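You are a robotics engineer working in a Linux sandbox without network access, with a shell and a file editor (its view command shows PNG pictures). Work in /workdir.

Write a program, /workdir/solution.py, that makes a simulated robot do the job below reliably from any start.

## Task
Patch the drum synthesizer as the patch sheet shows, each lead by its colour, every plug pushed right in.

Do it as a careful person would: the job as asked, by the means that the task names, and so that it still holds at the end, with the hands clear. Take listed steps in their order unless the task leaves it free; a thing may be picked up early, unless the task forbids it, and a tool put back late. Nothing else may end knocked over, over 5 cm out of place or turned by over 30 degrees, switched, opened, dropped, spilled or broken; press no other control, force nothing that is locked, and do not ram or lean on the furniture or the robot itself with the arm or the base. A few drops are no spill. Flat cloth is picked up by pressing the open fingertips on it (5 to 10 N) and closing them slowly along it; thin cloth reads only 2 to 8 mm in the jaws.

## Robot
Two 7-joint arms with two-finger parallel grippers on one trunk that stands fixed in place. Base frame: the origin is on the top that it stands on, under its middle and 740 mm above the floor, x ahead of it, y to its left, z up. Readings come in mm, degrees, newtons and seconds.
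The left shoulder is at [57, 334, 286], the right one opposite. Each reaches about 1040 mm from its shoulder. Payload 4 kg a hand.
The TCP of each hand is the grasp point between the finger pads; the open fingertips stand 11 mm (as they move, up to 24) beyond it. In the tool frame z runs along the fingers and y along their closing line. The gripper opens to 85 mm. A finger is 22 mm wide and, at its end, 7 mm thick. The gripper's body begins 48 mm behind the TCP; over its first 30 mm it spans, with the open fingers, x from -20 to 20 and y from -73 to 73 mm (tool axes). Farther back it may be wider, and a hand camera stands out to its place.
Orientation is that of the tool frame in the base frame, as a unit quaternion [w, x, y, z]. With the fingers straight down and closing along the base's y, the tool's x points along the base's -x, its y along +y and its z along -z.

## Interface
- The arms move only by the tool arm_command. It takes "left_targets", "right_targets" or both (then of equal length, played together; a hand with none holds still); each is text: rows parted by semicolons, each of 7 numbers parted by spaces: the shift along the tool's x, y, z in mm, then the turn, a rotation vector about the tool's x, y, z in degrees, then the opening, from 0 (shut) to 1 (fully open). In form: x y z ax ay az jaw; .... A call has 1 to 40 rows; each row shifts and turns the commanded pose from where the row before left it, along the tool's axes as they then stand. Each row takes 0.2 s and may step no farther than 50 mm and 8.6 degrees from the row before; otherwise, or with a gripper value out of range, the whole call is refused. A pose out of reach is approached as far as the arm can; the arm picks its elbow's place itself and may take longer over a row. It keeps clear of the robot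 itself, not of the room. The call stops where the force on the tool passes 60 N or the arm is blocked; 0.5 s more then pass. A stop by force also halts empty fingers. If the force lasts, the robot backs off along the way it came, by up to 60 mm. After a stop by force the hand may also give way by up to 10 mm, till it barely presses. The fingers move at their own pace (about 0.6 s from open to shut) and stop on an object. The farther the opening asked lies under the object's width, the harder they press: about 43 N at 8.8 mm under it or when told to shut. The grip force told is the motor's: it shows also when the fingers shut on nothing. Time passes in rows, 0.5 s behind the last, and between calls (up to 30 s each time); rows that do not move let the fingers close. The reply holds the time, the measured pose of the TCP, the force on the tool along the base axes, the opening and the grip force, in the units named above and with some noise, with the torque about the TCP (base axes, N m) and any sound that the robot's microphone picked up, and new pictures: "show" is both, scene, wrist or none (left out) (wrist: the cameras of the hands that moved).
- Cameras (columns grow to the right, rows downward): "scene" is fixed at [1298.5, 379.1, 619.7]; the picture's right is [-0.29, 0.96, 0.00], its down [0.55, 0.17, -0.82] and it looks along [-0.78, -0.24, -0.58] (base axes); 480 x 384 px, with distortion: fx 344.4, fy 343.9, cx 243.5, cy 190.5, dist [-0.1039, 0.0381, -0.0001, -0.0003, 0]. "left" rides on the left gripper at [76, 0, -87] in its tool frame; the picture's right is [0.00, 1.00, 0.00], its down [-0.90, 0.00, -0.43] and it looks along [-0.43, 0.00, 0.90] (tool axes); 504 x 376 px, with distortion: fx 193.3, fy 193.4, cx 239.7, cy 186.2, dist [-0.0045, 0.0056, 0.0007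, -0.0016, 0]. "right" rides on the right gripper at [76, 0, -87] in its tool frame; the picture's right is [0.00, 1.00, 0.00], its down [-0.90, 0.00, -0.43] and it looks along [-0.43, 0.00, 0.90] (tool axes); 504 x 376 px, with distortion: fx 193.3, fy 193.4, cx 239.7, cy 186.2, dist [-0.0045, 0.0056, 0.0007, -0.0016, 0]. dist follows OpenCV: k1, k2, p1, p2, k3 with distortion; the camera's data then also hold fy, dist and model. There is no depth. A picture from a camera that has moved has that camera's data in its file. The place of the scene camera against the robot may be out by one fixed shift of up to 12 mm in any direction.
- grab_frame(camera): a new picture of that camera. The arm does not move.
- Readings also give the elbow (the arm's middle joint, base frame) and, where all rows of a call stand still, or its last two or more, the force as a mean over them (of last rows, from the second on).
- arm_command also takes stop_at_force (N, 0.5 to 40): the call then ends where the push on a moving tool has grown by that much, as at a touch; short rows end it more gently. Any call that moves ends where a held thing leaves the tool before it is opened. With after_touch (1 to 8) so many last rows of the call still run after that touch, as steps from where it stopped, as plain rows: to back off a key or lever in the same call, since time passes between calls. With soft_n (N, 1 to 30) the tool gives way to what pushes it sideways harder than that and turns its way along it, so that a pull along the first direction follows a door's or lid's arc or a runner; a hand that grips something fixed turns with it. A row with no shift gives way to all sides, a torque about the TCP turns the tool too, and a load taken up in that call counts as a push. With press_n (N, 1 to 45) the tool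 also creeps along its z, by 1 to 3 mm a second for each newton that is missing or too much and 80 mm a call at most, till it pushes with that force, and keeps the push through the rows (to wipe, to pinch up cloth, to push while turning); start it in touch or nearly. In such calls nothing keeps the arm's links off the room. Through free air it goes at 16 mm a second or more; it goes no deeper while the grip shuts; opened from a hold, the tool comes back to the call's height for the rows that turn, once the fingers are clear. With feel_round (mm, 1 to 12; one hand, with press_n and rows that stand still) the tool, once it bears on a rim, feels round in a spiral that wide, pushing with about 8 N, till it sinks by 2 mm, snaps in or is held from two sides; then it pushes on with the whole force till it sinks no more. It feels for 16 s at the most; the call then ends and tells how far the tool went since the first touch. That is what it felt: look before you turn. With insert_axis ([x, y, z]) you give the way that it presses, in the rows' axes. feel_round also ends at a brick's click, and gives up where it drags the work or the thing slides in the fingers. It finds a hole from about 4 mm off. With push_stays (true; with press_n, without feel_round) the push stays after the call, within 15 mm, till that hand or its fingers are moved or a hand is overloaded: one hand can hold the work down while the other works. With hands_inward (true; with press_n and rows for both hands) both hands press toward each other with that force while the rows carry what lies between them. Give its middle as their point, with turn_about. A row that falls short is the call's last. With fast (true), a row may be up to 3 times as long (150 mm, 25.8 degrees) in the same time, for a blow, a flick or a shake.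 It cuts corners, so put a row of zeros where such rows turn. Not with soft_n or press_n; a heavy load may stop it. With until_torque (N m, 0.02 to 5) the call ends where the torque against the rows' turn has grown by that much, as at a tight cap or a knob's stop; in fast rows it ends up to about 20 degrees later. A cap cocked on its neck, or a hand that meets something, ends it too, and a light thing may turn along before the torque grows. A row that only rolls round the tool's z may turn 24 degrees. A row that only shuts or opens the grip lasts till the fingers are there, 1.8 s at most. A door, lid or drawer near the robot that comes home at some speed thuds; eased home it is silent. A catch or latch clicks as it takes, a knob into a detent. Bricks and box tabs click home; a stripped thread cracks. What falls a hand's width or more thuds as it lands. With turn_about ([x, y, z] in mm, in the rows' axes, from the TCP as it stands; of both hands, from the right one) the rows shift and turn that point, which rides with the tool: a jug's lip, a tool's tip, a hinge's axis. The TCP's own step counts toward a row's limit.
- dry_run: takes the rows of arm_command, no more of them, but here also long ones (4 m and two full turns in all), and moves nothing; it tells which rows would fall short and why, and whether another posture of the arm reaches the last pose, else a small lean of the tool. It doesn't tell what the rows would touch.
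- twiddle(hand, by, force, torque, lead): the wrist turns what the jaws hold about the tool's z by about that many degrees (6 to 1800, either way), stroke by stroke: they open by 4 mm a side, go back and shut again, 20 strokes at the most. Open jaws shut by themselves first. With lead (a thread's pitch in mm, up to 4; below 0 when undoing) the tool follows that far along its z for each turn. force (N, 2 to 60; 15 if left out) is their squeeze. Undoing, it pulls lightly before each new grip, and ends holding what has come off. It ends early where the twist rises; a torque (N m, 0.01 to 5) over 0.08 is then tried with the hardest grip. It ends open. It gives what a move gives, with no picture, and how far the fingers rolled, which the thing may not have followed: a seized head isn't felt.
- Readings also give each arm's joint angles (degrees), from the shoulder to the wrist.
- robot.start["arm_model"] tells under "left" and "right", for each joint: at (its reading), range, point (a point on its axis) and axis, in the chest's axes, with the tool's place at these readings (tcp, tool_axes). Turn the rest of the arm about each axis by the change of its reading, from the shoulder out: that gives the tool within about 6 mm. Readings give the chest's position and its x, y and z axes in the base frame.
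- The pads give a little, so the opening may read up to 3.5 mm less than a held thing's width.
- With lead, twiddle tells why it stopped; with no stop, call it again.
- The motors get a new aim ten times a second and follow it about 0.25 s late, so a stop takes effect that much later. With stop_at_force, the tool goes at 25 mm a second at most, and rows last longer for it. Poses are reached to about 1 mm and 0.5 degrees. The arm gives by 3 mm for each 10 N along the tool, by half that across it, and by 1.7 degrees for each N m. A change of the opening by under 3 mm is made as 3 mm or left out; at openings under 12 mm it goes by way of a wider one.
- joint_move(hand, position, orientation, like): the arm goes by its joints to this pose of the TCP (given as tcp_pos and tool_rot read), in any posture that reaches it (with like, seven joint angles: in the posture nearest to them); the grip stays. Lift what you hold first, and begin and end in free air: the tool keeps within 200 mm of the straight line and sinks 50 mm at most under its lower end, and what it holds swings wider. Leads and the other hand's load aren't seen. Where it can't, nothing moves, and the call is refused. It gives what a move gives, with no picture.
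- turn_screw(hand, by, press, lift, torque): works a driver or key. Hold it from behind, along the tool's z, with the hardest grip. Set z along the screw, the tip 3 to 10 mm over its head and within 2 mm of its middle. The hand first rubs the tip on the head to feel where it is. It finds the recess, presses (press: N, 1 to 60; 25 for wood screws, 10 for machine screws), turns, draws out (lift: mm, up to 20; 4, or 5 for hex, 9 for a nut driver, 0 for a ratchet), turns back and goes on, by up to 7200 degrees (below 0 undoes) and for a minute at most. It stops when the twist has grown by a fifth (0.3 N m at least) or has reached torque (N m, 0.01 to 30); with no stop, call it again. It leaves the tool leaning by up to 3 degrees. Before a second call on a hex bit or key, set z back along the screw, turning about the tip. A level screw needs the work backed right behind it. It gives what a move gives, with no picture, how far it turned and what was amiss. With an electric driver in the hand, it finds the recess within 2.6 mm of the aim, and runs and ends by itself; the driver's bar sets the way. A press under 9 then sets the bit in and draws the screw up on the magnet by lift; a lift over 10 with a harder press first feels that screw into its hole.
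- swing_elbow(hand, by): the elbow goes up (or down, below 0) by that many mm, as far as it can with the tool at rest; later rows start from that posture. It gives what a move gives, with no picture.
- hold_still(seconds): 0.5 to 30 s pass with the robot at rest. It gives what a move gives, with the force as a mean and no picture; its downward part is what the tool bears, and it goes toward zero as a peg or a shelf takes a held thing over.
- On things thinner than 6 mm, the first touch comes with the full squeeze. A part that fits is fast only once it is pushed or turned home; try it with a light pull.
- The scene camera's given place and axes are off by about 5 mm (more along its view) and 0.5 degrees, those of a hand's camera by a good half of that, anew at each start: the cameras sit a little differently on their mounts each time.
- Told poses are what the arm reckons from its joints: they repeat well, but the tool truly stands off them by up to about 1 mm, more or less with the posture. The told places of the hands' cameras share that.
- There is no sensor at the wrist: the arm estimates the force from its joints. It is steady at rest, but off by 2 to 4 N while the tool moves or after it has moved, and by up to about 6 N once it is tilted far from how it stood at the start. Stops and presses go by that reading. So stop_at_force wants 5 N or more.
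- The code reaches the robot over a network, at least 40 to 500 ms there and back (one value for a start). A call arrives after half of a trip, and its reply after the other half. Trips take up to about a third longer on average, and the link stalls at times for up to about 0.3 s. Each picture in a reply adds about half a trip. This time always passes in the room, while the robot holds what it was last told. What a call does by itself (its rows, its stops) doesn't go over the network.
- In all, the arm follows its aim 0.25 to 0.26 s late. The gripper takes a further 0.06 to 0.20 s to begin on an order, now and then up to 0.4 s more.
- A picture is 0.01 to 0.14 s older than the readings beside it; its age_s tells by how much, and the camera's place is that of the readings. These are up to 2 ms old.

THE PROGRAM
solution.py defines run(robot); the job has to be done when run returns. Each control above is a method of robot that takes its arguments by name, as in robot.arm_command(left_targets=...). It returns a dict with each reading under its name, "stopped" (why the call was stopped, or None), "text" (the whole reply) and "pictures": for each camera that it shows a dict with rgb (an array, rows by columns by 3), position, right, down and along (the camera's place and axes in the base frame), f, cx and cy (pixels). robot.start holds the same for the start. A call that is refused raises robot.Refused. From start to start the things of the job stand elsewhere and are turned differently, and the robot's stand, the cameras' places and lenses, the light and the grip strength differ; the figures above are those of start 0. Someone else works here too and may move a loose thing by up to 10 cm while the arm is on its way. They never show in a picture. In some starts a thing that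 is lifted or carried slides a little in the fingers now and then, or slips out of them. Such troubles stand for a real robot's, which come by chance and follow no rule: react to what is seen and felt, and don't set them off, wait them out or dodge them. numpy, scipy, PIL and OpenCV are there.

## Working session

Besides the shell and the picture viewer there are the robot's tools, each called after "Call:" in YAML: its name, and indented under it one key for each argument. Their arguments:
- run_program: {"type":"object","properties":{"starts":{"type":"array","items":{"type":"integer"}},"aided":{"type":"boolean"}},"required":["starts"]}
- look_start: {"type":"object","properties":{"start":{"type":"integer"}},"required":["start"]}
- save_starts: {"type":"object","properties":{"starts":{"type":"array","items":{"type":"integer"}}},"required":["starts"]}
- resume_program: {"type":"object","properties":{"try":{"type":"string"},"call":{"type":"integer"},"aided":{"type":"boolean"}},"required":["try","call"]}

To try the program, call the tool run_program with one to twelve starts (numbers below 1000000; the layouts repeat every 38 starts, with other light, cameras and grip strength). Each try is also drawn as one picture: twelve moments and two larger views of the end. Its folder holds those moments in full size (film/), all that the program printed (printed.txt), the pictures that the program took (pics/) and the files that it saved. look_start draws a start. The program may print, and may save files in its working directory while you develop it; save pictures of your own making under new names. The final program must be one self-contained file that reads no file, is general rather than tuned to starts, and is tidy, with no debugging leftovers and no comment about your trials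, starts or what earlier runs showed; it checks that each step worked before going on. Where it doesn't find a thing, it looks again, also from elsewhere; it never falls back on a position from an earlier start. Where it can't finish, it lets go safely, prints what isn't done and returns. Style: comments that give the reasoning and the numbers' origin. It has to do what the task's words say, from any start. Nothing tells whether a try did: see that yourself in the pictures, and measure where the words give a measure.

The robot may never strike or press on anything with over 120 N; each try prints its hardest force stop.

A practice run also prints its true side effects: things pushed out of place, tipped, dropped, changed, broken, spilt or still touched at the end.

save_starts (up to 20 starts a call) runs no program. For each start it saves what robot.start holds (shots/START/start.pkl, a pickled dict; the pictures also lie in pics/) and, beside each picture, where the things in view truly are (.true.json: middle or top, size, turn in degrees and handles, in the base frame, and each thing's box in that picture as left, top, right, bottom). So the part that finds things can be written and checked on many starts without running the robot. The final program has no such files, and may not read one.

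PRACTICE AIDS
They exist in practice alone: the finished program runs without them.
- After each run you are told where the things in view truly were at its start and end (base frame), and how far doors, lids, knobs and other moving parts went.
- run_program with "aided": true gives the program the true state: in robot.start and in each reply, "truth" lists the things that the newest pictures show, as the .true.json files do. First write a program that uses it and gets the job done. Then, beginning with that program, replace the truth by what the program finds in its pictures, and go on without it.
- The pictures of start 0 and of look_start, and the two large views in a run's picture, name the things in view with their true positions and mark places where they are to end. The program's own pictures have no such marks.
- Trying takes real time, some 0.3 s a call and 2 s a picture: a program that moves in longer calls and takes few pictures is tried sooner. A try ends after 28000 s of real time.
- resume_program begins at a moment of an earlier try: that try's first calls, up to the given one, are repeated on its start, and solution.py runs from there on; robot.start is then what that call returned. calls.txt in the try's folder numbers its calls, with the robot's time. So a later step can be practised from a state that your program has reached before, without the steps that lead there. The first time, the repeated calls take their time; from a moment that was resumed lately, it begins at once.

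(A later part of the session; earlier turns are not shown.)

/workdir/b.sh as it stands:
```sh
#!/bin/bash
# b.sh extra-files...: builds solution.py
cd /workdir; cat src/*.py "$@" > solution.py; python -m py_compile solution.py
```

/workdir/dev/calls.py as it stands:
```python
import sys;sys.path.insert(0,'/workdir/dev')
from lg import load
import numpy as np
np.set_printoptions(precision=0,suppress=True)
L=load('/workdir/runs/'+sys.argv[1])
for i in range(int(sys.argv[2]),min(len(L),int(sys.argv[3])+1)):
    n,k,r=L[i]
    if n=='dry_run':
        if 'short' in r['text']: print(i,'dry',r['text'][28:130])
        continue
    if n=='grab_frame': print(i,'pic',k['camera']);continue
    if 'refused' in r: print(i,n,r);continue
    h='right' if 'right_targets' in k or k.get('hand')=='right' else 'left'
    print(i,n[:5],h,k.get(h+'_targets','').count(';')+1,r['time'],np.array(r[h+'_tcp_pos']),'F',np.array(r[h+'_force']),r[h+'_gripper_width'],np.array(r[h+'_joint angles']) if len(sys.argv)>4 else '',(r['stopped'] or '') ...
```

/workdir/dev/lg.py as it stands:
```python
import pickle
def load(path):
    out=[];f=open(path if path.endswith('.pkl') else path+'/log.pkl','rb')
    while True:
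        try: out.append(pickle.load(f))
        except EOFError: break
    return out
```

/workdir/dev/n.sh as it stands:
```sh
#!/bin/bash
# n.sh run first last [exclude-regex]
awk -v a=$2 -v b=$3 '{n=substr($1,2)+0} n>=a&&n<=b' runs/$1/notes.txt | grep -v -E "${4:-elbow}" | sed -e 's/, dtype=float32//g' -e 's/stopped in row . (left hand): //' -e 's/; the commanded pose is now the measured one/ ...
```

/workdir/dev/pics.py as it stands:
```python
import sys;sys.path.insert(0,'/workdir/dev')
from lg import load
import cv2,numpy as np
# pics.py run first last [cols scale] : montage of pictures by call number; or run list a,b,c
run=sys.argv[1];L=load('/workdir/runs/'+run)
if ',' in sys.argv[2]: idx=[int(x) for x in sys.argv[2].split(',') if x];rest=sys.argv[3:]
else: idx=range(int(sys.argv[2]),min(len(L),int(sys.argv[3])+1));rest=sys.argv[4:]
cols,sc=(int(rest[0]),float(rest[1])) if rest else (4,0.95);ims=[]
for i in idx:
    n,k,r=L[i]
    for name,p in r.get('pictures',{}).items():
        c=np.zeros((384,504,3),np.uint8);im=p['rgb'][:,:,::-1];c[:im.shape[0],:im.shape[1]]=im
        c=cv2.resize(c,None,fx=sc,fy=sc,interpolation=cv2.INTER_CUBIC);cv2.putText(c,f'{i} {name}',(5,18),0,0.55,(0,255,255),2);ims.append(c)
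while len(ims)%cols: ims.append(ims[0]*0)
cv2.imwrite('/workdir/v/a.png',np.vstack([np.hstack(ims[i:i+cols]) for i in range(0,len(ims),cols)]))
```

Call:
resume_program:
  try: "025_start56"
  call: 574

```text
start 56: the program ran to its end; ended at 1641 s after 188 calls; force stops 0; side effects: none; picture: runs/029_start56/film.png
truly, at the start (base frame, mm): synth lead middle [523.0, 462.0, 3.0]; synth lead plug middle [664.0, 397.0, 7.0], turned 72.0 degrees; synth lead plug middle [632.0, 447.0, 7.0], turned 72.0 degrees; synth lead middle [449.0, 67.0, 14.0]; synth lead plug middle [550.0, -51.0, 18.0], turned 47.0 degrees; synth lead plug middle [542.0, 8.0, 18.0], turned 46.0 degrees; synth lead middle [346.0, -41.0, 14.0]; synth lead plug middle [446.0, -160.0, 18.0], turned 47.0 degrees; synth lead plug middle [439.0, -101.0, 18.0], turned 46.0 degrees; synth lead middle [398.0, 13.0, 14.0]; synth lead plug middle [498.0, -106.0, 18.0], turned 47.0 degrees; synth lead plug middle [491.0, -46.0, 18.0], turned 46.0 degrees; synth lead middle [664.0, 535.0, 3.0]; synth lead plug middle [767.0, 419.0, 7.0], turned 48.0 degrees; synth lead plug middle [758.0, 478.0, 7.0], turned 48.0 degrees; synth lead middle [294.0, -96.0, 14.0]
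truly, at the end (base frame, mm): synth lead middle [513.0, 124.0, 80.0]; synth lead plug middle [562.0, 187.0, 65.0], turned -41.0 degrees; synth lead plug middle [524.0, 147.0, 65.0], turned -32.0 degrees; synth lead middle [685.0, 194.0, 90.0]; synth lead plug middle [601.0, 228.0, 65.0], turned -77.0 degrees; synth lead plug middle [629.0, 124.0, 65.0], turned -72.0 degrees; synth lead middle [588.0, 244.0, 95.0]; synth lead plug middle [639.0, 269.0, 65.0], turned -80.0 degrees; synth lead plug middle [596.0, 156.0, 65.0], turned -50.0 degrees; synth lead middle [619.0, 261.0, 95.0]; synth lead plug middle [673.0, 237.0, 65.0], turned -120.0 degrees; synth lead plug middle [634.0, 196.0, 65.0], turned -35.0 degrees; synth lead middle [613.0, 105.0, 110.0]; synth lead plug middle [557.0, 115.0, 65.0], turned 25.0 degrees; synth lead plug middle [701.0, 133.0, 65.0], turned -54.0 degrees; synth lead middle [668.0, 231.0, 110.0]
0 troubles; Every lead is patched. ; real 812 cpu 11
```

```bash
cd /workdir && dev/n.sh 029_start56 0 1000
```

```text
#0 0s === step white
#10 1175s seen white [(5.6, ([365., -23., 7.]), 3, 0, ([3., 3.])), (5.6, ([402., -70., 7.]), 2, -2, ([3.1, 2.9]))]
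#12 1175s plan direct 0 Grasp(lean=63, skew=0, flipped=False, handle='barrel', bite=(6.727982517609508))
#18 1190s take white [402.8 -69.7 7.5] [ 75.5 -65.5 2.9] [ 0.6 0.5 -0. ] [2.9]
#21 1195s grip 13.90 28.2 6.84 [-0.6 -0.1 -0. ] [0.1 0.2 1.6]
#24 1196s carry (2, 3) -125.00 190.00 0 []
#28 1212s follow 3 True [2. 0.7] -0.26 0.02
#28 1212s held white [-1. -0.2 -1.6] [-0.1 2.4 -2.2] -1.38
#31 1216s follow 3 True [2.1 1. ] -0.35 0.22
#31 1216s held white [-1. -0.1 -1.3] [-1.9 0. -0.8] 1.33
#36 1237s entry (2, 3) -25.67 [ 0.6 0.8 -24.5] [ 0.1 -2.5 -0.9] [3. 0.4 0.3] 13.90 it sank and bears again, or is held from
#37 1238s stop F [688.6 123.4 97.8] -141.36 -28.10 [3.1 0.6 0.8] to [690.4 124.2 205. ]
#38 1240s stop F [688.6 123.4 97.9] -141.36 -28.10 [3. 0.6 0.3] to [690.4 124.2 205. ]
#44 1248s stop the force on the tool changed by as muc [702.3 133.2 118.2] -142.08 0.11 [0.5 0.5 1.9] to [701.4 132.7 106.5]
#44 1248s touch 4.70 5 0 10.80 [0.5 0.5 1.9]
#46 1251s press -0.50 7.90 [0.9 0.6] [-15.8 7. 42.8] heard: snap
#55 1276s stop F [701.4 132.4 112.7] -141.93 -0.04 [0.2 0.3 2.8] to [701.4 132.7 106.5]
#55 1276s touch -0.80 10 12 11.30 [0.2 0.3 2.8]
#59 1287s === step white
#70 1302s seen white [(5.7, ([314., 40., 12.]), 102, 4, ([3. , 2.9]))]
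#72 1302s plan barrel 0 Grasp(lean=20, skew=0, flipped=False, handle='barrel', bite=(9.0))
#80 1327s take white [314. 40.5 11.9] [50.1 86.2 -6.9] [ 0.5 0. -0. ] [2.6]
#83 1332s grip 13.90 28.1 8.84 [ 0.6 -0.6 1.4] [ 1. -0.8 1.7]
#85 1336s lay [375. 30. 7.] 112.33 10
#90 1349s === step white
#100 1366s seen white [(5.5, ([374., 30., 8.]), 101, 0, ([3., 3.]))]
#102 1366s plan direct 0 Grasp(lean=58, skew=0, flipped=False, handle='barrel', bite=(7.443566008184581))
#109 1388s take white [373.3 28.8 8.2] [53.9 84.2 0.6] [-1.2 0.7 0. ] [2.9]
#112 1394s grip 13.90 27.9 7.65 [ 0.7 -0.8 -0.4] [ 2. 0. -1.4]
#115 1397s carry (0, 1) 125.00 190.00 0 [79]
#118 1417s follow 3 True [0.5 2.2] -0.09 0.08
#118 1417s held white [ 3.4 -1.1 3.8] [ 4.7 -3. 2.9] -1.95
#121 1420s follow 2 True [1. 4.7] -1.10 0.08
#121 1420s held white [ 3. -0.8 4. ] [ 5.1 -3.3 2.5] -3.36
#126 1435s entry (0, 1) -35.36 [ -4.4 -0.4 -16.5] [ 1.5 -0.9 -0.1] [-0.3 -0.4 1.5] 13.70 it sank and bears again, or is held from
#132 1443s stop F [558.6 114.4 124.9] 101.77 -0.16 [ 1.5 -1.1 1.7] to [558.4 114. 106.5]
#132 1443s touch 11.40 5 0 10.80 [ 1.5 -1.1 1.7]
#134 1446s press 11.10 7.90 [ 0.2 -0.5] [-14.3 4.3 45.3] 
#135 1448s boost -0.60 7.90 [-8.9 2.4 31. ] heard: snap None
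#144 1472s stop F [558.2 113.6 112.7] 101.77 -0.16 [ 1.1 -1.3 1.8] to [558.4 114. 106.5]
#144 1472s touch -0.80 10 12 11.30 [ 1.1 -1.3 1.8]
#148 1483s === inspect
#174 1601s unfold from [544.6 332.9 400.1] [125.9 -20.6 147.5 86.1 -37.7 77.7 97.3]
#175 1609s unfolded [604. 140.1 399.6] [ 8.7 28. -12.4 55.3 -1. 83.7 26.1]
#183 1624s follow 3 False [1.3 2. ] -0.35 0.16
#183 1624s inspect (1, 2) 4 0.00 -1.37 4.19 0
#183 1624s inspect (2, 0) 4 0.00 -0.53 3.14 0
#183 1624s inspect (2, 1) 4 -0.50 -0.53 2.90 0
#183 1624s inspect (3, 1) 4 -0.50 -0.98 3.36 0
#183 1624s inspect (1, 1) 4 0.00 -0.18 4.44 0
#183 1624s inspect (3, 0) 4 0.00 -0.50 1.88 0
#183 1624s inspect (2, 2) 4 1.00 -0.50 2.89 0
#183 1624s inspect (3, 3) 4 -0.50 -1.01 3.61 0
#183 1624s inspect (1, 0) 4 0.50 -1.10 4.70 0
#183 1624s inspect (0, 0) 4 1.00 -1.27 5.52 0
#183 1624s inspect (2, 3) 4 0.50 -2.01 3.86 0
#183 1624s inspect (0, 1) 4 0.00 -2.28 4.90 0
#187 1636s unfold from [635.4 341.7 325.5] [-23.1 60.2 -14.7 24. -32.4 117.5 107.7]
#188 1641s unfolded [601.3 141.6 399.8] [ 8.8 27.4 -12.1 56.1 -1.1 83.3 24.9]
Every lead is patched.
```

```bash
cd /workdir && rm -rf src_030 && cp -r src src_030 && ./b.sh dev/rec.py && du -sh runs && df -h /workdir | tail -1
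```

```text
3.4G	runs
/dev/vda        252G  5.6G   76G   7% /
```

Call:
run_program:
  starts: [85,92,96,60,61,62,64,65,67,68,70,71]

```text
start 85: the program ran to its end; ended at 2115 s after 859 calls; force stops 4, the hardest at 63 N; side effects: none; picture: runs/030_start85/film.png
truly, at the start (base frame, mm): synth lead middle [585.0, 469.0, 3.0]; synth lead plug middle [682.0, 348.0, 7.0], turned 45.0 degrees; synth lead plug middle [677.0, 407.0, 7.0], turned 45.0 degrees; synth lead middle [453.0, 67.0, 14.0]; synth lead plug middle [546.0, -58.0, 18.0], turned 43.0 degrees; synth lead plug middle [542.0, 2.0, 18.0], turned 43.0 degrees; synth lead middle [343.0, -35.0, 14.0]; synth lead plug middle [436.0, -160.0, 18.0], turned 43.0 degrees; synth lead plug middle [432.0, -101.0, 18.0], turned 43.0 degrees; synth lead middle [398.0, 16.0, 14.0]; synth lead plug middle [491.0, -109.0, 18.0], turned 43.0 degrees; synth lead plug middle [487.0, -50.0, 18.0], turned 43.0 degrees; synth lead middle [578.0, 589.0, 3.0]; synth lead plug middle [672.0, 465.0, 7.0], turned 43.0 degrees; synth lead plug middle [668.0, 524.0, 7.0], turned 43.0 degrees; synth lead middle [288.0, -86.0, 14.0]
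truly, at the end (base frame, mm): synth lead middle [483.0, 180.0, 130.0]; synth lead plug middle [574.0, 179.0, 65.0], turned -44.0 degrees; synth lead plug middle [532.0, 141.0, 65.0], turned -106.0 degrees; synth lead middle [695.0, 175.0, 93.0]; synth lead plug middle [615.0, 218.0, 65.0], turned -80.0 degrees; synth lead plug middle [636.0, 112.0, 65.0], turned -77.0 degrees; synth lead middle [588.0, 219.0, 90.0]; synth lead plug middle [656.0, 256.0, 65.0], turned -90.0 degrees; synth lead plug middle [605.0, 146.0, 65.0], turned -43.0 degrees; synth lead middle [675.0, 252.0, 98.0]; synth lead plug middle [687.0, 222.0, 65.0], turned -114.0 degrees; synth lead plug middle [646.0, 184.0, 65.0], turned -60.0 degrees; synth lead middle [652.0, 148.0, 182.0]; synth lead plug middle [564.0, 107.0, 65.0], turned -12.0 degrees; synth lead plug middle [708.0, 116.0, 65.0], turned -51.0 degrees; synth lead middle [686.0, 214.0, 110.0]
1 troubles; Every lead is patched. ; real 4438 cpu 64

start 92: the program ran to its end; ended at 1745 s after 828 calls; force stops 3, the hardest at 76 N; side effects: none; picture: runs/030_start92/film.png
truly, at the start (base frame, mm): synth lead middle [544.0, 474.0, 3.0]; synth lead plug middle [668.0, 382.0, 7.0], turned 59.0 degrees; synth lead plug middle [648.0, 438.0, 7.0], turned 59.0 degrees; synth lead middle [438.0, 67.0, 14.0]; synth lead plug middle [535.0, -54.0, 18.0], turned 45.0 degrees; synth lead plug middle [529.0, 6.0, 18.0], turned 45.0 degrees; synth lead middle [332.0, -39.0, 14.0]; synth lead plug middle [429.0, -160.0, 18.0], turned 45.0 degrees; synth lead plug middle [423.0, -101.0, 18.0], turned 45.0 degrees; synth lead middle [385.0, 14.0, 14.0]; synth lead plug middle [482.0, -107.0, 18.0],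 turned 45.0 degrees; synth lead plug middle [476.0, -48.0, 18.0], turned 45.0 degrees; synth lead middle [655.0, 454.0, 3.0]; synth lead plug middle [790.0, 377.0, 7.0], turned 80.0 degrees; synth lead plug middle [752.0, 423.0, 7.0], turned 80.0 degrees; synth lead middle [279.0, -92.0, 14.0]
truly, at the end (base frame, mm): synth lead middle [519.0, 108.0, 88.0]; synth lead plug middle [553.0, 184.0, 65.0], turned -44.0 degrees; synth lead plug middle [514.0, 145.0, 65.0], turned -91.0 degrees; synth lead middle [671.0, 193.0, 92.0]; synth lead plug middle [593.0, 224.0, 65.0], turned -77.0 degrees; synth lead plug middle [618.0, 119.0, 65.0], turned -72.0 degrees; synth lead middle [579.0, 241.0, 94.0]; synth lead plug middle [632.0, 264.0, 65.0], turned -82.0 degrees; synth lead plug middle [586.0, 152.0, 65.0], turned -46.0 degrees; synth lead middle [627.0, 256.0, 98.0]; synth lead plug middle [665.0, 231.0, 65.0], turned -123.0 degrees; synth lead plug middle [625.0, 192.0, 65.0], turned -44.0 degrees; synth lead middle [648.0, 153.0, 162.0]; synth lead plug middle [546.0, 112.0, 65.0], turned 141.0 degrees; synth lead plug middle [690.0, 127.0, 65.0], turned -51.0 degrees; synth lead middle [659.0, 225.0, 117.0]
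1 troubles; Every lead is patched. ; real 3512 cpu 58

start 96: the program ran to its end; ended at 2122 s after 842 calls; force stops 3, the hardest at 60 N; side effects: none; picture: runs/030_start96/film.png
truly, at the start (base frame, mm): synth lead middle [579.0, 522.0, 3.0]; synth lead plug middle [626.0, 374.0, 7.0], turned 24.0 degrees; synth lead plug middle [642.0, 431.0, 7.0], turned 24.0 degrees; synth lead middle [421.0, 40.0, 14.0]; synth lead plug middle [512.0, -85.0, 18.0], turned 42.0 degrees; synth lead plug middle [509.0, -26.0, 18.0], turned 42.0 degrees; synth lead middle [309.0, -60.0, 14.0]; synth lead plug middle [401.0, -186.0, 18.0], turned 42.0 degrees; synth lead plug middle [398.0, -127.0, 18.0], turned 42.0 degrees; synth lead middle [365.0, -10.0, 14.0]; synth lead plug middle [456.0, -136.0, 18.0], turned 42.0 degrees; synth lead plug middle [453.0, -76.0, 18.0], turned 42.0 degrees; synth lead middle [649.0, 452.0, 7.0]; synth lead plug middle [789.0, 395.0, 7.0], turned 68.0 degrees; synth lead plug middle [761.0, 447.0, 7.0], turned 68.0 degrees; synth lead middle [254.0, -111.0, 14.0]
truly, at the end (base frame, mm): synth lead middle [519.0, 165.0, 109.0]; synth lead plug middle [542.0, 151.0, 65.0], turned -56.0 degrees; synth lead plug middle [501.0, 114.0, 65.0], turned -132.0 degrees; synth lead middle [662.0, 148.0, 91.0]; synth lead plug middle [584.0, 189.0, 65.0], turned -85.0 degrees; synth lead plug middle [604.0, 83.0, 65.0], turned -78.0 degrees; synth lead middle [574.0, 206.0, 94.0]; synth lead plug middle [626.0, 227.0, 65.0], turned -83.0 degrees; synth lead plug middle [573.0, 118.0, 65.0], turned -51.0 degrees; synth lead middle [619.0, 220.0, 97.0]; synth lead plug middle [656.0, 193.0, 65.0], turned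 -129.0 degrees; synth lead plug middle [615.0, 155.0, 65.0], turned -44.0 degrees; synth lead middle [571.0, 130.0, 131.0]; synth lead plug middle [677.0, 87.0, 65.0], turned 23.0 degrees; synth lead plug middle [532.0, 80.0, 65.0], turned 177.0 degrees; synth lead middle [657.0, 187.0, 117.0]
0 troubles; Every lead is patched. ; real 4620 cpu 56

start 60: the program ran to its end; ended at 1881 s after 874 calls; force stops 1, the hardest at 69 N; side effects: none; picture: runs/030_start60/film.png
truly, at the start (base frame, mm): synth lead middle [531.0, 489.0, 3.0]; synth lead plug middle [621.0, 363.0, 7.0], turned 42.0 degrees; synth lead plug middle [619.0, 423.0, 7.0], turned 42.0 degrees; synth lead middle [422.0, 48.0, 14.0]; synth lead plug middle [516.0, -75.0, 18.0], turned 44.0 degrees; synth lead plug middle [512.0, -16.0, 18.0], turned 44.0 degrees; synth lead middle [314.0, -55.0, 14.0]; synth lead plug middle [408.0, -179.0, 18.0], turned 44.0 degrees; synth lead plug middle [403.0, -120.0, 18.0], turned 44.0 degrees; synth lead middle [368.0, -4.0, 14.0]; synth lead plug middle [462.0, -127.0, 18.0], turned 44.0 degrees; synth lead plug middle [458.0, -68.0, 18.0], turned 44.0 degrees; synth lead middle [607.0, 473.0, 3.0]; synth lead plug middle [705.0, 352.0, 7.0], turned 48.0 degrees; synth lead plug middle [696.0, 411.0, 7.0], turned 48.0 degrees; synth lead middle [259.0, -107.0, 14.0]
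truly, at the end (base frame, mm): synth lead middle [488.0, 102.0, 77.0]; synth lead plug middle [541.0, 162.0, 65.0], turned -51.0 degrees; synth lead plug middle [500.0, 123.0, 65.0], turned -90.0 degrees; synth lead middle [665.0, 162.0, 91.0]; synth lead plug middle [582.0, 201.0, 65.0], turned -79.0 degrees; synth lead plug middle [604.0, 95.0, 65.0], turned -74.0 degrees; synth lead middle [545.0, 189.0, 100.0]; synth lead plug middle [622.0, 239.0, 65.0], turned -82.0 degrees; synth lead plug middle [573.0, 129.0, 65.0], turned -49.0 degrees; synth lead middle [604.0, 236.0, 119.0]; synth lead plug middle [654.0, 206.0, 65.0], turned -110.0 degrees; synth lead plug middle [613.0, 167.0, 65.0], turned -39.0 degrees; synth lead middle [602.0, 148.0, 118.0]; synth lead plug middle [677.0, 101.0, 65.0], turned -54.0 degrees; synth lead plug middle [532.0, 90.0, 65.0], turned 167.0 degrees; synth lead middle [652.0, 189.0, 110.0]
0 troubles; Every lead is patched. ; real 4327 cpu 53

start 61: the program ran to its end; ended at 1938 s after 864 calls; force stops 1, the hardest at 60 N; side effects: none; picture: runs/030_start61/film.png
truly, at the start (base frame, mm): synth lead middle [532.0, 489.0, 3.0]; synth lead plug middle [663.0, 407.0, 7.0], turned 64.0 degrees; synth lead plug middle [638.0, 461.0, 7.0], turned 64.0 degrees; synth lead middle [426.0, 53.0, 14.0]; synth lead plug middle [523.0, -69.0, 18.0], turned 45.0 degrees; synth lead plug middle [517.0, -9.0, 18.0], turned 45.0 degrees; synth lead middle [319.0, -53.0, 14.0]; synth lead plug middle [416.0, -175.0, 18.0], turned 45.0 degrees; synth lead plug middle [411.0, -115.0, 18.0], turned 45.0 degrees; synth lead middle [373.0, 0.0, 14.0]; synth lead plug middle [469.0, -122.0, 18.0], turned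 45.0 degrees; synth lead plug middle [464.0, -62.0, 18.0], turned 45.0 degrees; synth lead middle [605.0, 509.0, 3.0]; synth lead plug middle [740.0, 433.0, 7.0], turned 67.0 degrees; synth lead plug middle [712.0, 486.0, 7.0], turned 67.0 degrees; synth lead middle [266.0, -106.0, 14.0]
truly, at the end (base frame, mm): synth lead middle [452.0, 180.0, 112.0]; synth lead plug middle [542.0, 170.0, 65.0], turned -50.0 degrees; synth lead plug middle [502.0, 130.0, 65.0], turned -141.0 degrees; synth lead middle [661.0, 172.0, 91.0]; synth lead plug middle [581.0, 209.0, 65.0], turned -80.0 degrees; synth lead plug middle [607.0, 104.0, 65.0], turned -74.0 degrees; synth lead middle [573.0, 227.0, 97.0]; synth lead plug middle [621.0, 249.0, 65.0], turned -73.0 degrees; synth lead plug middle [574.0, 137.0, 65.0], turned -47.0 degrees; synth lead middle [605.0, 245.0, 98.0]; synth lead plug middle [654.0, 216.0, 65.0], turned -89.0 degrees; synth lead plug middle [614.0, 177.0, 65.0], turned -33.0 degrees; synth lead middle [624.0, 154.0, 120.0]; synth lead plug middle [535.0, 97.0, 65.0], turned 146.0 degrees; synth lead plug middle [679.0, 111.0, 65.0], turned -52.0 degrees; synth lead middle [655.0, 213.0, 118.0]
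0 troubles; Every lead is patched. ; real 3864 cpu 58

start 62: the program ran to its end; ended at 1942 s after 875 calls; force stops 1, the hardest at 60 N; side effects: none; picture: runs/030_start62/film.png
truly, at the start (base frame, mm): synth lead middle [515.0, 476.0, 3.0]; synth lead plug middle [644.0, 390.0, 7.0], turned 62.0 degrees; synth lead plug middle [620.0, 445.0, 7.0], turned 62.0 degrees; synth lead middle [435.0, 52.0, 14.0]; synth lead plug middle [533.0, -68.0, 18.0], turned 46.0 degrees; synth lead plug middle [527.0, -9.0, 18.0], turned 45.0 degrees; synth lead middle [330.0, -55.0, 14.0]; synth lead plug middle [428.0, -175.0, 18.0], turned 46.0 degrees; synth lead plug middle [422.0, -116.0, 18.0], turned 45.0 degrees; synth lead middle [383.0, -1.0, 14.0]; synth lead plug middle [481.0, -122.0, 18.0], turned 46.0 degrees; synth lead plug middle [474.0, -62.0, 18.0], turned 45.0 degrees; synth lead middle [691.0, 542.0, 3.0]; synth lead plug middle [751.0, 399.0, 7.0], turned 29.0 degrees; synth lead plug middle [761.0, 457.0, 7.0], turned 29.0 degrees; synth lead middle [277.0, -108.0, 14.0]
truly, at the end (base frame, mm): synth lead middle [462.0, 150.0, 106.0]; synth lead plug middle [550.0, 170.0, 65.0], turned -44.0 degrees; synth lead plug middle [510.0, 131.0, 65.0], turned -144.0 degrees; synth lead middle [670.0, 174.0, 88.0]; synth lead plug middle [589.0, 210.0, 65.0], turned -80.0 degrees; synth lead plug middle [615.0, 106.0, 65.0], turned -79.0 degrees; synth lead middle [572.0, 221.0, 93.0]; synth lead plug middle [628.0, 250.0, 65.0], turned -82.0 degrees; synth lead plug middle [583.0, 138.0, 65.0], turned -48.0 degrees; synth lead middle [622.0, 243.0, 96.0]; synth lead plug middle [661.0, 218.0, 65.0], turned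 -128.0 degrees; synth lead plug middle [622.0, 178.0, 65.0], turned -34.0 degrees; synth lead middle [632.0, 127.0, 188.0]; synth lead plug middle [543.0, 98.0, 65.0], turned -13.0 degrees; synth lead plug middle [687.0, 114.0, 65.0], turned -52.0 degrees; synth lead middle [659.0, 211.0, 102.0]
0 troubles; Every lead is patched. ; real 4326 cpu 58

start 64: the program ran to its end; ended at 70 s after 45 calls; force stops 0; side effects: none; picture: runs/030_start64/film.png
truly, at the start (base frame, mm): synth lead middle [589.0, 470.0, 3.0]; synth lead plug middle [682.0, 346.0, 7.0], turned 43.0 degrees; synth lead plug middle [679.0, 406.0, 7.0], turned 43.0 degrees; synth lead middle [456.0, 57.0, 14.0]; synth lead plug middle [554.0, -63.0, 18.0], turned 45.0 degrees; synth lead plug middle [547.0, -4.0, 18.0], turned 45.0 degrees; synth lead middle [350.0, -49.0, 14.0]; synth lead plug middle [448.0, -170.0, 18.0], turned 45.0 degrees; synth lead plug middle [442.0, -111.0, 18.0], turned 45.0 degrees; synth lead middle [403.0, 4.0, 14.0]; synth lead plug middle [501.0, -117.0, 18.0], turned 45.0 degrees; synth lead plug middle [495.0, -57.0, 18.0], turned 45.0 degrees; synth lead middle [713.0, 520.0, 3.0]; synth lead plug middle [779.0, 379.0, 7.0], turned 31.0 degrees; synth lead plug middle [787.0, 438.0, 7.0], turned 31.0 degrees; synth lead middle [298.0, -103.0, 14.0]
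truly, at the end (base frame, mm): synth lead middle [589.0, 470.0, 3.0]; synth lead plug middle [682.0, 346.0, 7.0], turned 43.0 degrees; synth lead plug middle [679.0, 406.0, 7.0], turned 43.0 degrees; synth lead middle [456.0, 57.0, 14.0]; synth lead plug middle [554.0, -63.0, 18.0], turned 45.0 degrees; synth lead plug middle [547.0, -4.0, 18.0], turned 45.0 degrees; synth lead middle [350.0, -49.0, 14.0]; synth lead plug middle [448.0, -170.0, 18.0], turned 45.0 degrees; synth lead plug middle [442.0, -111.0, 18.0], turned 45.0 degrees; synth lead middle [403.0, 4.0, 14.0]; synth lead plug middle [501.0, -117.0, 18.0], turned 45.0 degrees; synth lead plug middle [495.0, -57.0, 18.0], turned 45.0 degrees; synth lead middle [713.0, 520.0, 3.0]; synth lead plug middle [779.0, 379.0, 7.0], turned 31.0 degrees; synth lead plug middle [787.0, 438.0, 7.0], turned 31.0 degrees; synth lead middle [298.0, -103.0, 14.0]
0 troubles; Nothing is patched: the synthesizer is not where it seemed to be. ; real 84 cpu 11

start 65: the program ran to its end; ended at 1862 s after 882 calls; force stops 4, the hardest at 60 N; side effects: none; picture: runs/030_start65/film.png
truly, at the start (base frame, mm): synth lead middle [593.0, 505.0, 4.0]; synth lead plug middle [637.0, 354.0, 7.0], turned 21.0 degrees; synth lead plug middle [653.0, 416.0, 7.0], turned 22.0 degrees; synth lead middle [415.0, 20.0, 14.0]; synth lead plug middle [509.0, -104.0, 18.0], turned 44.0 degrees; synth lead plug middle [504.0, -44.0, 18.0], turned 44.0 degrees; synth lead middle [306.0, -84.0, 14.0]; synth lead plug middle [400.0, -207.0, 18.0], turned 44.0 degrees; synth lead plug middle [396.0, -148.0, 18.0], turned 44.0 degrees; synth lead middle [360.0, -32.0, 14.0]; synth lead plug middle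 [454.0, -155.0, 18.0], turned 44.0 degrees; synth lead plug middle [450.0, -96.0, 18.0], turned 44.0 degrees; synth lead middle [640.0, 539.0, 4.0]; synth lead plug middle [741.0, 422.0, 7.0], turned 43.0 degrees; synth lead plug middle [734.0, 482.0, 7.0], turned 49.0 degrees; synth lead middle [252.0, -135.0, 14.0]
truly, at the end (base frame, mm): synth lead middle [461.0, 147.0, 100.0]; synth lead plug middle [533.0, 134.0, 65.0], turned -53.0 degrees; synth lead plug middle [493.0, 95.0, 65.0], turned -104.0 degrees; synth lead middle [654.0, 132.0, 93.0]; synth lead plug middle [573.0, 173.0, 65.0], turned -88.0 degrees; synth lead plug middle [596.0, 67.0, 65.0], turned -66.0 degrees; synth lead middle [571.0, 186.0, 94.0]; synth lead plug middle [614.0, 211.0, 65.0], turned -116.0 degrees; synth lead plug middle [565.0, 101.0, 65.0], turned -57.0 degrees; synth lead middle [632.0, 210.0, 102.0]; synth lead plug middle [646.0, 178.0, 65.0], turned -102.0 degrees; synth lead plug middle [605.0, 139.0, 65.0], turned -48.0 degrees; synth lead middle [373.0, 96.0, 14.0]; synth lead plug middle [288.0, -101.0, 18.0], turned -24.0 degrees; synth lead plug middle [522.0, 243.0, 18.0], turned 133.0 degrees; synth lead middle [647.0, 173.0, 114.0]
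13 troubles; Not done: the white plug in module 1, jack 2 is missing; the white plug in module 3, jack 4 is missing. ; real 3445 cpu 69

start 67: the program ran to its end; ended at 2263 s after 900 calls; force stops 1, the hardest at 77 N; side effects: none; picture: runs/030_start67/film.png
truly, at the start (base frame, mm): synth lead middle [538.0, 488.0, 3.0]; synth lead plug middle [654.0, 384.0, 7.0], turned 54.0 degrees; synth lead plug middle [638.0, 442.0, 7.0], turned 54.0 degrees; synth lead middle [445.0, 75.0, 14.0]; synth lead plug middle [540.0, -47.0, 18.0], turned 44.0 degrees; synth lead plug middle [535.0, 12.0, 18.0], turned 44.0 degrees; synth lead middle [337.0, -29.0, 14.0]; synth lead plug middle [433.0, -152.0, 18.0], turned 44.0 degrees; synth lead plug middle [428.0, -93.0, 18.0], turned 44.0 degrees; synth lead middle [391.0, 23.0, 14.0]; synth lead plug middle [486.0, -100.0, 18.0], turned 44.0 degrees; synth lead plug middle [481.0, -40.0, 18.0], turned 44.0 degrees; synth lead middle [596.0, 553.0, 3.0]; synth lead plug middle [724.0, 465.0, 7.0], turned 62.0 degrees; synth lead plug middle [701.0, 520.0, 7.0], turned 62.0 degrees; synth lead middle [283.0, -82.0, 14.0]
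truly, at the end (base frame, mm): synth lead middle [472.0, 196.0, 114.0]; synth lead plug middle [563.0, 190.0, 65.0], turned -50.0 degrees; synth lead plug middle [522.0, 151.0, 65.0], turned -152.0 degrees; synth lead middle [682.0, 191.0, 90.0]; synth lead plug middle [603.0, 229.0, 65.0], turned -82.0 degrees; synth lead plug middle [627.0, 124.0, 65.0], turned -75.0 degrees; synth lead middle [588.0, 247.0, 94.0]; synth lead plug middle [643.0, 268.0, 65.0], turned -78.0 degrees; synth lead plug middle [595.0, 157.0, 65.0], turned -44.0 degrees; synth lead middle [627.0, 265.0, 98.0]; synth lead plug middle [675.0, 235.0, 65.0], turned -124.0 degrees; synth lead plug middle [635.0, 197.0, 65.0], turned -35.0 degrees; synth lead middle [647.0, 179.0, 130.0]; synth lead plug middle [555.0, 118.0, 65.0], turned 167.0 degrees; synth lead plug middle [699.0, 130.0, 65.0], turned -50.0 degrees; synth lead middle [676.0, 231.0, 118.0]
0 troubles; Every lead is patched. ; real 4969 cpu 57

start 68: the program ran to its end; ended at 2118 s after 936 calls; force stops 5, the hardest at 60 N; side effects: none; picture: runs/030_start68/film.png
truly, at the start (base frame, mm): synth lead middle [520.0, 400.0, 3.0]; synth lead plug middle [666.0, 348.0, 7.0], turned 77.0 degrees; synth lead plug middle [630.0, 395.0, 7.0], turned 77.0 degrees; synth lead middle [417.0, 19.0, 14.0]; synth lead plug middle [517.0, -100.0, 18.0], turned 47.0 degrees; synth lead plug middle [510.0, -41.0, 18.0], turned 46.0 degrees; synth lead middle [313.0, -90.0, 14.0]; synth lead plug middle [413.0, -209.0, 18.0], turned 47.0 degrees; synth lead plug middle [406.0, -150.0, 18.0], turned 46.0 degrees; synth lead middle [365.0, -36.0, 14.0]; synth lead plug middle [465.0, -154.0, 18.0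], turned 47.0 degrees; synth lead plug middle [458.0, -95.0, 18.0], turned 46.0 degrees; synth lead middle [627.0, 597.0, 3.0]; synth lead plug middle [689.0, 455.0, 7.0], turned 30.0 degrees; synth lead plug middle [699.0, 514.0, 7.0], turned 30.0 degrees; synth lead middle [262.0, -144.0, 14.0]
truly, at the end (base frame, mm): synth lead middle [477.0, 85.0, 92.0]; synth lead plug middle [530.0, 138.0, 65.0], turned -46.0 degrees; synth lead plug middle [491.0, 98.0, 65.0], turned -55.0 degrees; synth lead middle [649.0, 143.0, 90.0]; synth lead plug middle [569.0, 179.0, 65.0], turned -89.0 degrees; synth lead plug middle [597.0, 75.0, 65.0], turned -68.0 degrees; synth lead middle [552.0, 193.0, 95.0]; synth lead plug middle [607.0, 219.0, 65.0], turned -70.0 degrees; synth lead plug middle [563.0, 107.0, 65.0], turned -30.0 degrees; synth lead middle [620.0, 217.0, 93.0]; synth lead plug middle [641.0, 187.0, 65.0], turned -103.0 degrees; synth lead plug middle [602.0, 147.0, 65.0], turned -52.0 degrees; synth lead middle [602.0, 119.0, 177.0]; synth lead plug middle [525.0, 66.0, 65.0], turned -16.0 degrees; synth lead plug middle [669.0, 83.0, 65.0], turned -34.0 degrees; synth lead middle [638.0, 181.0, 105.0]
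0 troubles; Every lead is patched. ; real 4497 cpu 62

start 70: the program ran to its end; ended at 1950 s after 773 calls; force stops 2, the hardest at 60 N; side effects: none; picture: runs/030_start70/film.png
truly, at the start (base frame, mm): synth lead middle [584.0, 478.0, 3.0]; synth lead plug middle [677.0, 354.0, 7.0], turned 43.0 degrees; synth lead plug middle [673.0, 413.0, 7.0], turned 43.0 degrees; synth lead middle [428.0, 46.0, 14.0]; synth lead plug middle [524.0, -77.0, 18.0], turned 44.0 degrees; synth lead plug middle [519.0, -17.0, 18.0], turned 44.0 degrees; synth lead middle [321.0, -58.0, 14.0]; synth lead plug middle [416.0, -181.0, 18.0], turned 44.0 degrees; synth lead plug middle [411.0, -122.0, 18.0], turned 44.0 degrees; synth lead middle [375.0, -6.0, 14.0]; synth lead plug middle [470.0, -129.0, 18.0], turned 44.0 degrees; synth lead plug middle [465.0, -70.0, 18.0], turned 44.0 degrees; synth lead middle [708.0, 489.0, 3.0]; synth lead plug middle [797.0, 362.0, 7.0], turned 41.0 degrees; synth lead plug middle [796.0, 422.0, 7.0], turned 41.0 degrees; synth lead middle [267.0, -111.0, 14.0]
truly, at the end (base frame, mm): synth lead middle [505.0, 93.0, 82.0]; synth lead plug middle [546.0, 161.0, 65.0], turned -54.0 degrees; synth lead plug middle [506.0, 122.0, 65.0], turned -61.0 degrees; synth lead middle [665.0, 161.0, 89.0]; synth lead plug middle [587.0, 200.0, 65.0], turned -80.0 degrees; synth lead plug middle [610.0, 95.0, 65.0], turned -78.0 degrees; synth lead middle [573.0, 217.0, 94.0]; synth lead plug middle [627.0, 239.0, 65.0], turned -82.0 degrees; synth lead plug middle [578.0, 128.0, 65.0], turned -49.0 degrees; synth lead middle [612.0, 235.0, 98.0]; synth lead plug middle [659.0, 206.0, 65.0], turned -90.0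 degrees; synth lead plug middle [619.0, 167.0, 65.0], turned -42.0 degrees; synth lead middle [626.0, 126.0, 185.0]; synth lead plug middle [538.0, 89.0, 65.0], turned -2.0 degrees; synth lead plug middle [683.0, 100.0, 65.0], turned -57.0 degrees; synth lead middle [663.0, 199.0, 124.0]
0 troubles; Every lead is patched. ; real 3835 cpu 53

start 71: the program ran to its end; ended at 1974 s after 955 calls; force stops 5, the hardest at 66 N; side effects: none; picture: runs/030_start71/film.png
truly, at the start (base frame, mm): synth lead middle [526.0, 452.0, 3.0]; synth lead plug middle [665.0, 382.0, 7.0], turned 70.0 degrees; synth lead plug middle [635.0, 434.0, 7.0], turned 70.0 degrees; synth lead middle [438.0, 55.0, 14.0]; synth lead plug middle [537.0, -65.0, 18.0], turned 46.0 degrees; synth lead plug middle [530.0, -6.0, 18.0], turned 46.0 degrees; synth lead middle [333.0, -53.0, 14.0]; synth lead plug middle [432.0, -173.0, 18.0], turned 46.0 degrees; synth lead plug middle [425.0, -113.0, 18.0], turned 46.0 degrees; synth lead middle [386.0, 1.0, 14.0]; synth lead plug middle [484.0, -119.0, 18.0], turned 46.0 degrees; synth lead plug middle [478.0, -60.0, 18.0], turned 46.0 degrees; synth lead middle [571.0, 560.0, 3.0]; synth lead plug middle [688.0, 458.0, 7.0], turned 55.0 degrees; synth lead plug middle [672.0, 515.0, 7.0], turned 55.0 degrees; synth lead middle [281.0, -106.0, 14.0]
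truly, at the end (base frame, mm): synth lead middle [576.0, 112.0, 95.0]; synth lead plug middle [513.0, 133.0, 65.0], turned 166.0 degrees; synth lead plug middle [552.0, 173.0, 65.0], turned -45.0 degrees; synth lead middle [676.0, 161.0, 88.0]; synth lead plug middle [591.0, 213.0, 65.0], turned -82.0 degrees; synth lead plug middle [618.0, 109.0, 65.0], turned -75.0 degrees; synth lead middle [592.0, 220.0, 93.0]; synth lead plug middle [631.0, 254.0, 65.0], turned -161.0 degrees; synth lead plug middle [585.0, 141.0, 65.0], turned -63.0 degrees; synth lead middle [593.0, 240.0, 95.0]; synth lead plug middle [664.0, 221.0, 65.0], turned -25.0 degrees; synth lead plug middle [624.0, 181.0, 65.0], turned -46.0 degrees; synth lead middle [636.0, 165.0, 124.0]; synth lead plug middle [546.0, 101.0, 65.0], turned 132.0 degrees; synth lead plug middle [690.0, 117.0, 65.0], turned -54.0 degrees; synth lead middle [648.0, 194.0, 100.0]
5 troubles; Every lead is patched. ; real 3862 cpu 75
```

```bash
cd /workdir && cat runs/030_start64/notes.txt; python dev/calls.py 030_start64 0 45 | cut -c1-170 | grep -v dry_run | head -40; python dev/pics.py 030_start64 0 45 4 0.9
```

```text
#17 32s panel 0.51 [530.1 136.2  61. ] 45.35 [-0.2  1.1 -9.  -0.3 -0.3  0. ] 0.15
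#27 42s survey the patch sheet could not be read
#36 60s survey the synthesizer is not where it seemed to be
#45 70s survey the synthesizer is not where it seemed to be
Nothing is patched: the synthesizer is not where it seemed to be.
0 start left 1 0.0 [426. 338. 303.] F [0. 0. 0.] 85.2   
1 arm_c left 2 1.0 [426. 338. 380.] F [-1. -1. -0.] 85.2   
2 arm_c right 2 2.1 [372. -55. 380.] F [ 1. -2.  1.] 85.2   
3 arm_c right 40 12.6 [ 475. -520.  404.] F [-0. -1.  4.] 85.2   
4 arm_c right 3 13.9 [ 483. -555.  406.] F [-0. -1.  2.] 85.2   
5 joint left 1 19.7 [632. 163. 296.] F [-0. -0. -1.] 85.2   
7 arm_c left 5 21.6 [657. 186. 186.] F [ 0.  0. -0.] 85.2   
8 arm_c left 2 22.7 [657. 186. 187.] F [ 0.  0. -0.] 85.2   
9 pic left
11 arm_c left 7 25.7 [608. 128. 174.] F [-0. -1.  1.] 85.2   
12 arm_c left 2 26.8 [608. 128. 174.] F [-1.  0.  2.] 85.2   
13 pic left
15 arm_c left 15 30.9 [586. 196. 162.] F [-2. -2. -0.] 85.2   
16 arm_c left 2 31.9 [586. 195. 162.] F [-2. -1. -1.] 85.2   
17 pic left
19 arm_c left 10 35.4 [301.  52. 333.] F [1. 0. 0.] 85.2   
20 arm_c left 2 36.5 [300.  54. 333.] F [ 2. -2. -1.] 85.2   
21 pic left
22 pic scene
24 arm_c left 4 41.2 [336.  90. 293.] F [ 1. -1.  0.] 85.2   
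25 arm_c left 2 42.3 [335.  89. 293.] F [ 1. -0.  0.] 85.2   
26 pic left
27 pic scene
28 arm_c left 3 46.5 [334.  89. 401.] F [-1. -1. -1.] 85.2   ['left hand out of reach, approached as far as the arm can: row 3 (row 3: joint 6 at its end (1 is at ']
29 arm_c right 1 47.3 [ 483. -554.  420.] F [-0. -1.  2.] 85.2   
30 pic scene
31 arm_c right 1 50.0 [ 482. -554.  405.] F [ 0. -3.  3.] 85.2   
32 joint left 1 56.6 [632. 163. 296.] F [-2. -1.  0.] 85.2   
34 arm_c left 5 58.5 [657. 186. 187.] F [ 0. -0.  0.] 85.2   
35 arm_c left 2 59.5 [657. 186. 186.] F [ 1. -1.  0.] 85.2   
36 pic left
37 arm_c left 6 61.2 [654. 187. 310.] F [-0.  1. -2.] 85.2   ['left hand out of reach, approached as far as the arm can: row 3 (row 3: joint 6 at its end (1 is at ']
38 arm_c right 2 62.3 [ 481. -555.  460.] F [0. 0. 2.] 85.2   
39 pic scene
40 arm_c right 2 65.5 [ 483. -554.  406.] F [-0. -0.  3.] 85.2   
41 joint left 1 67.1 [632. 163. 296.] F [1. 0. 0.] 85.2   
43 arm_c left 5 69.0 [657. 187. 186.] F [-0. -0.  1.] 85.2   
44 arm_c left 2 70.0 [657. 187. 187.] F [0. 0. 0.] 85.2   
45 pic left
```

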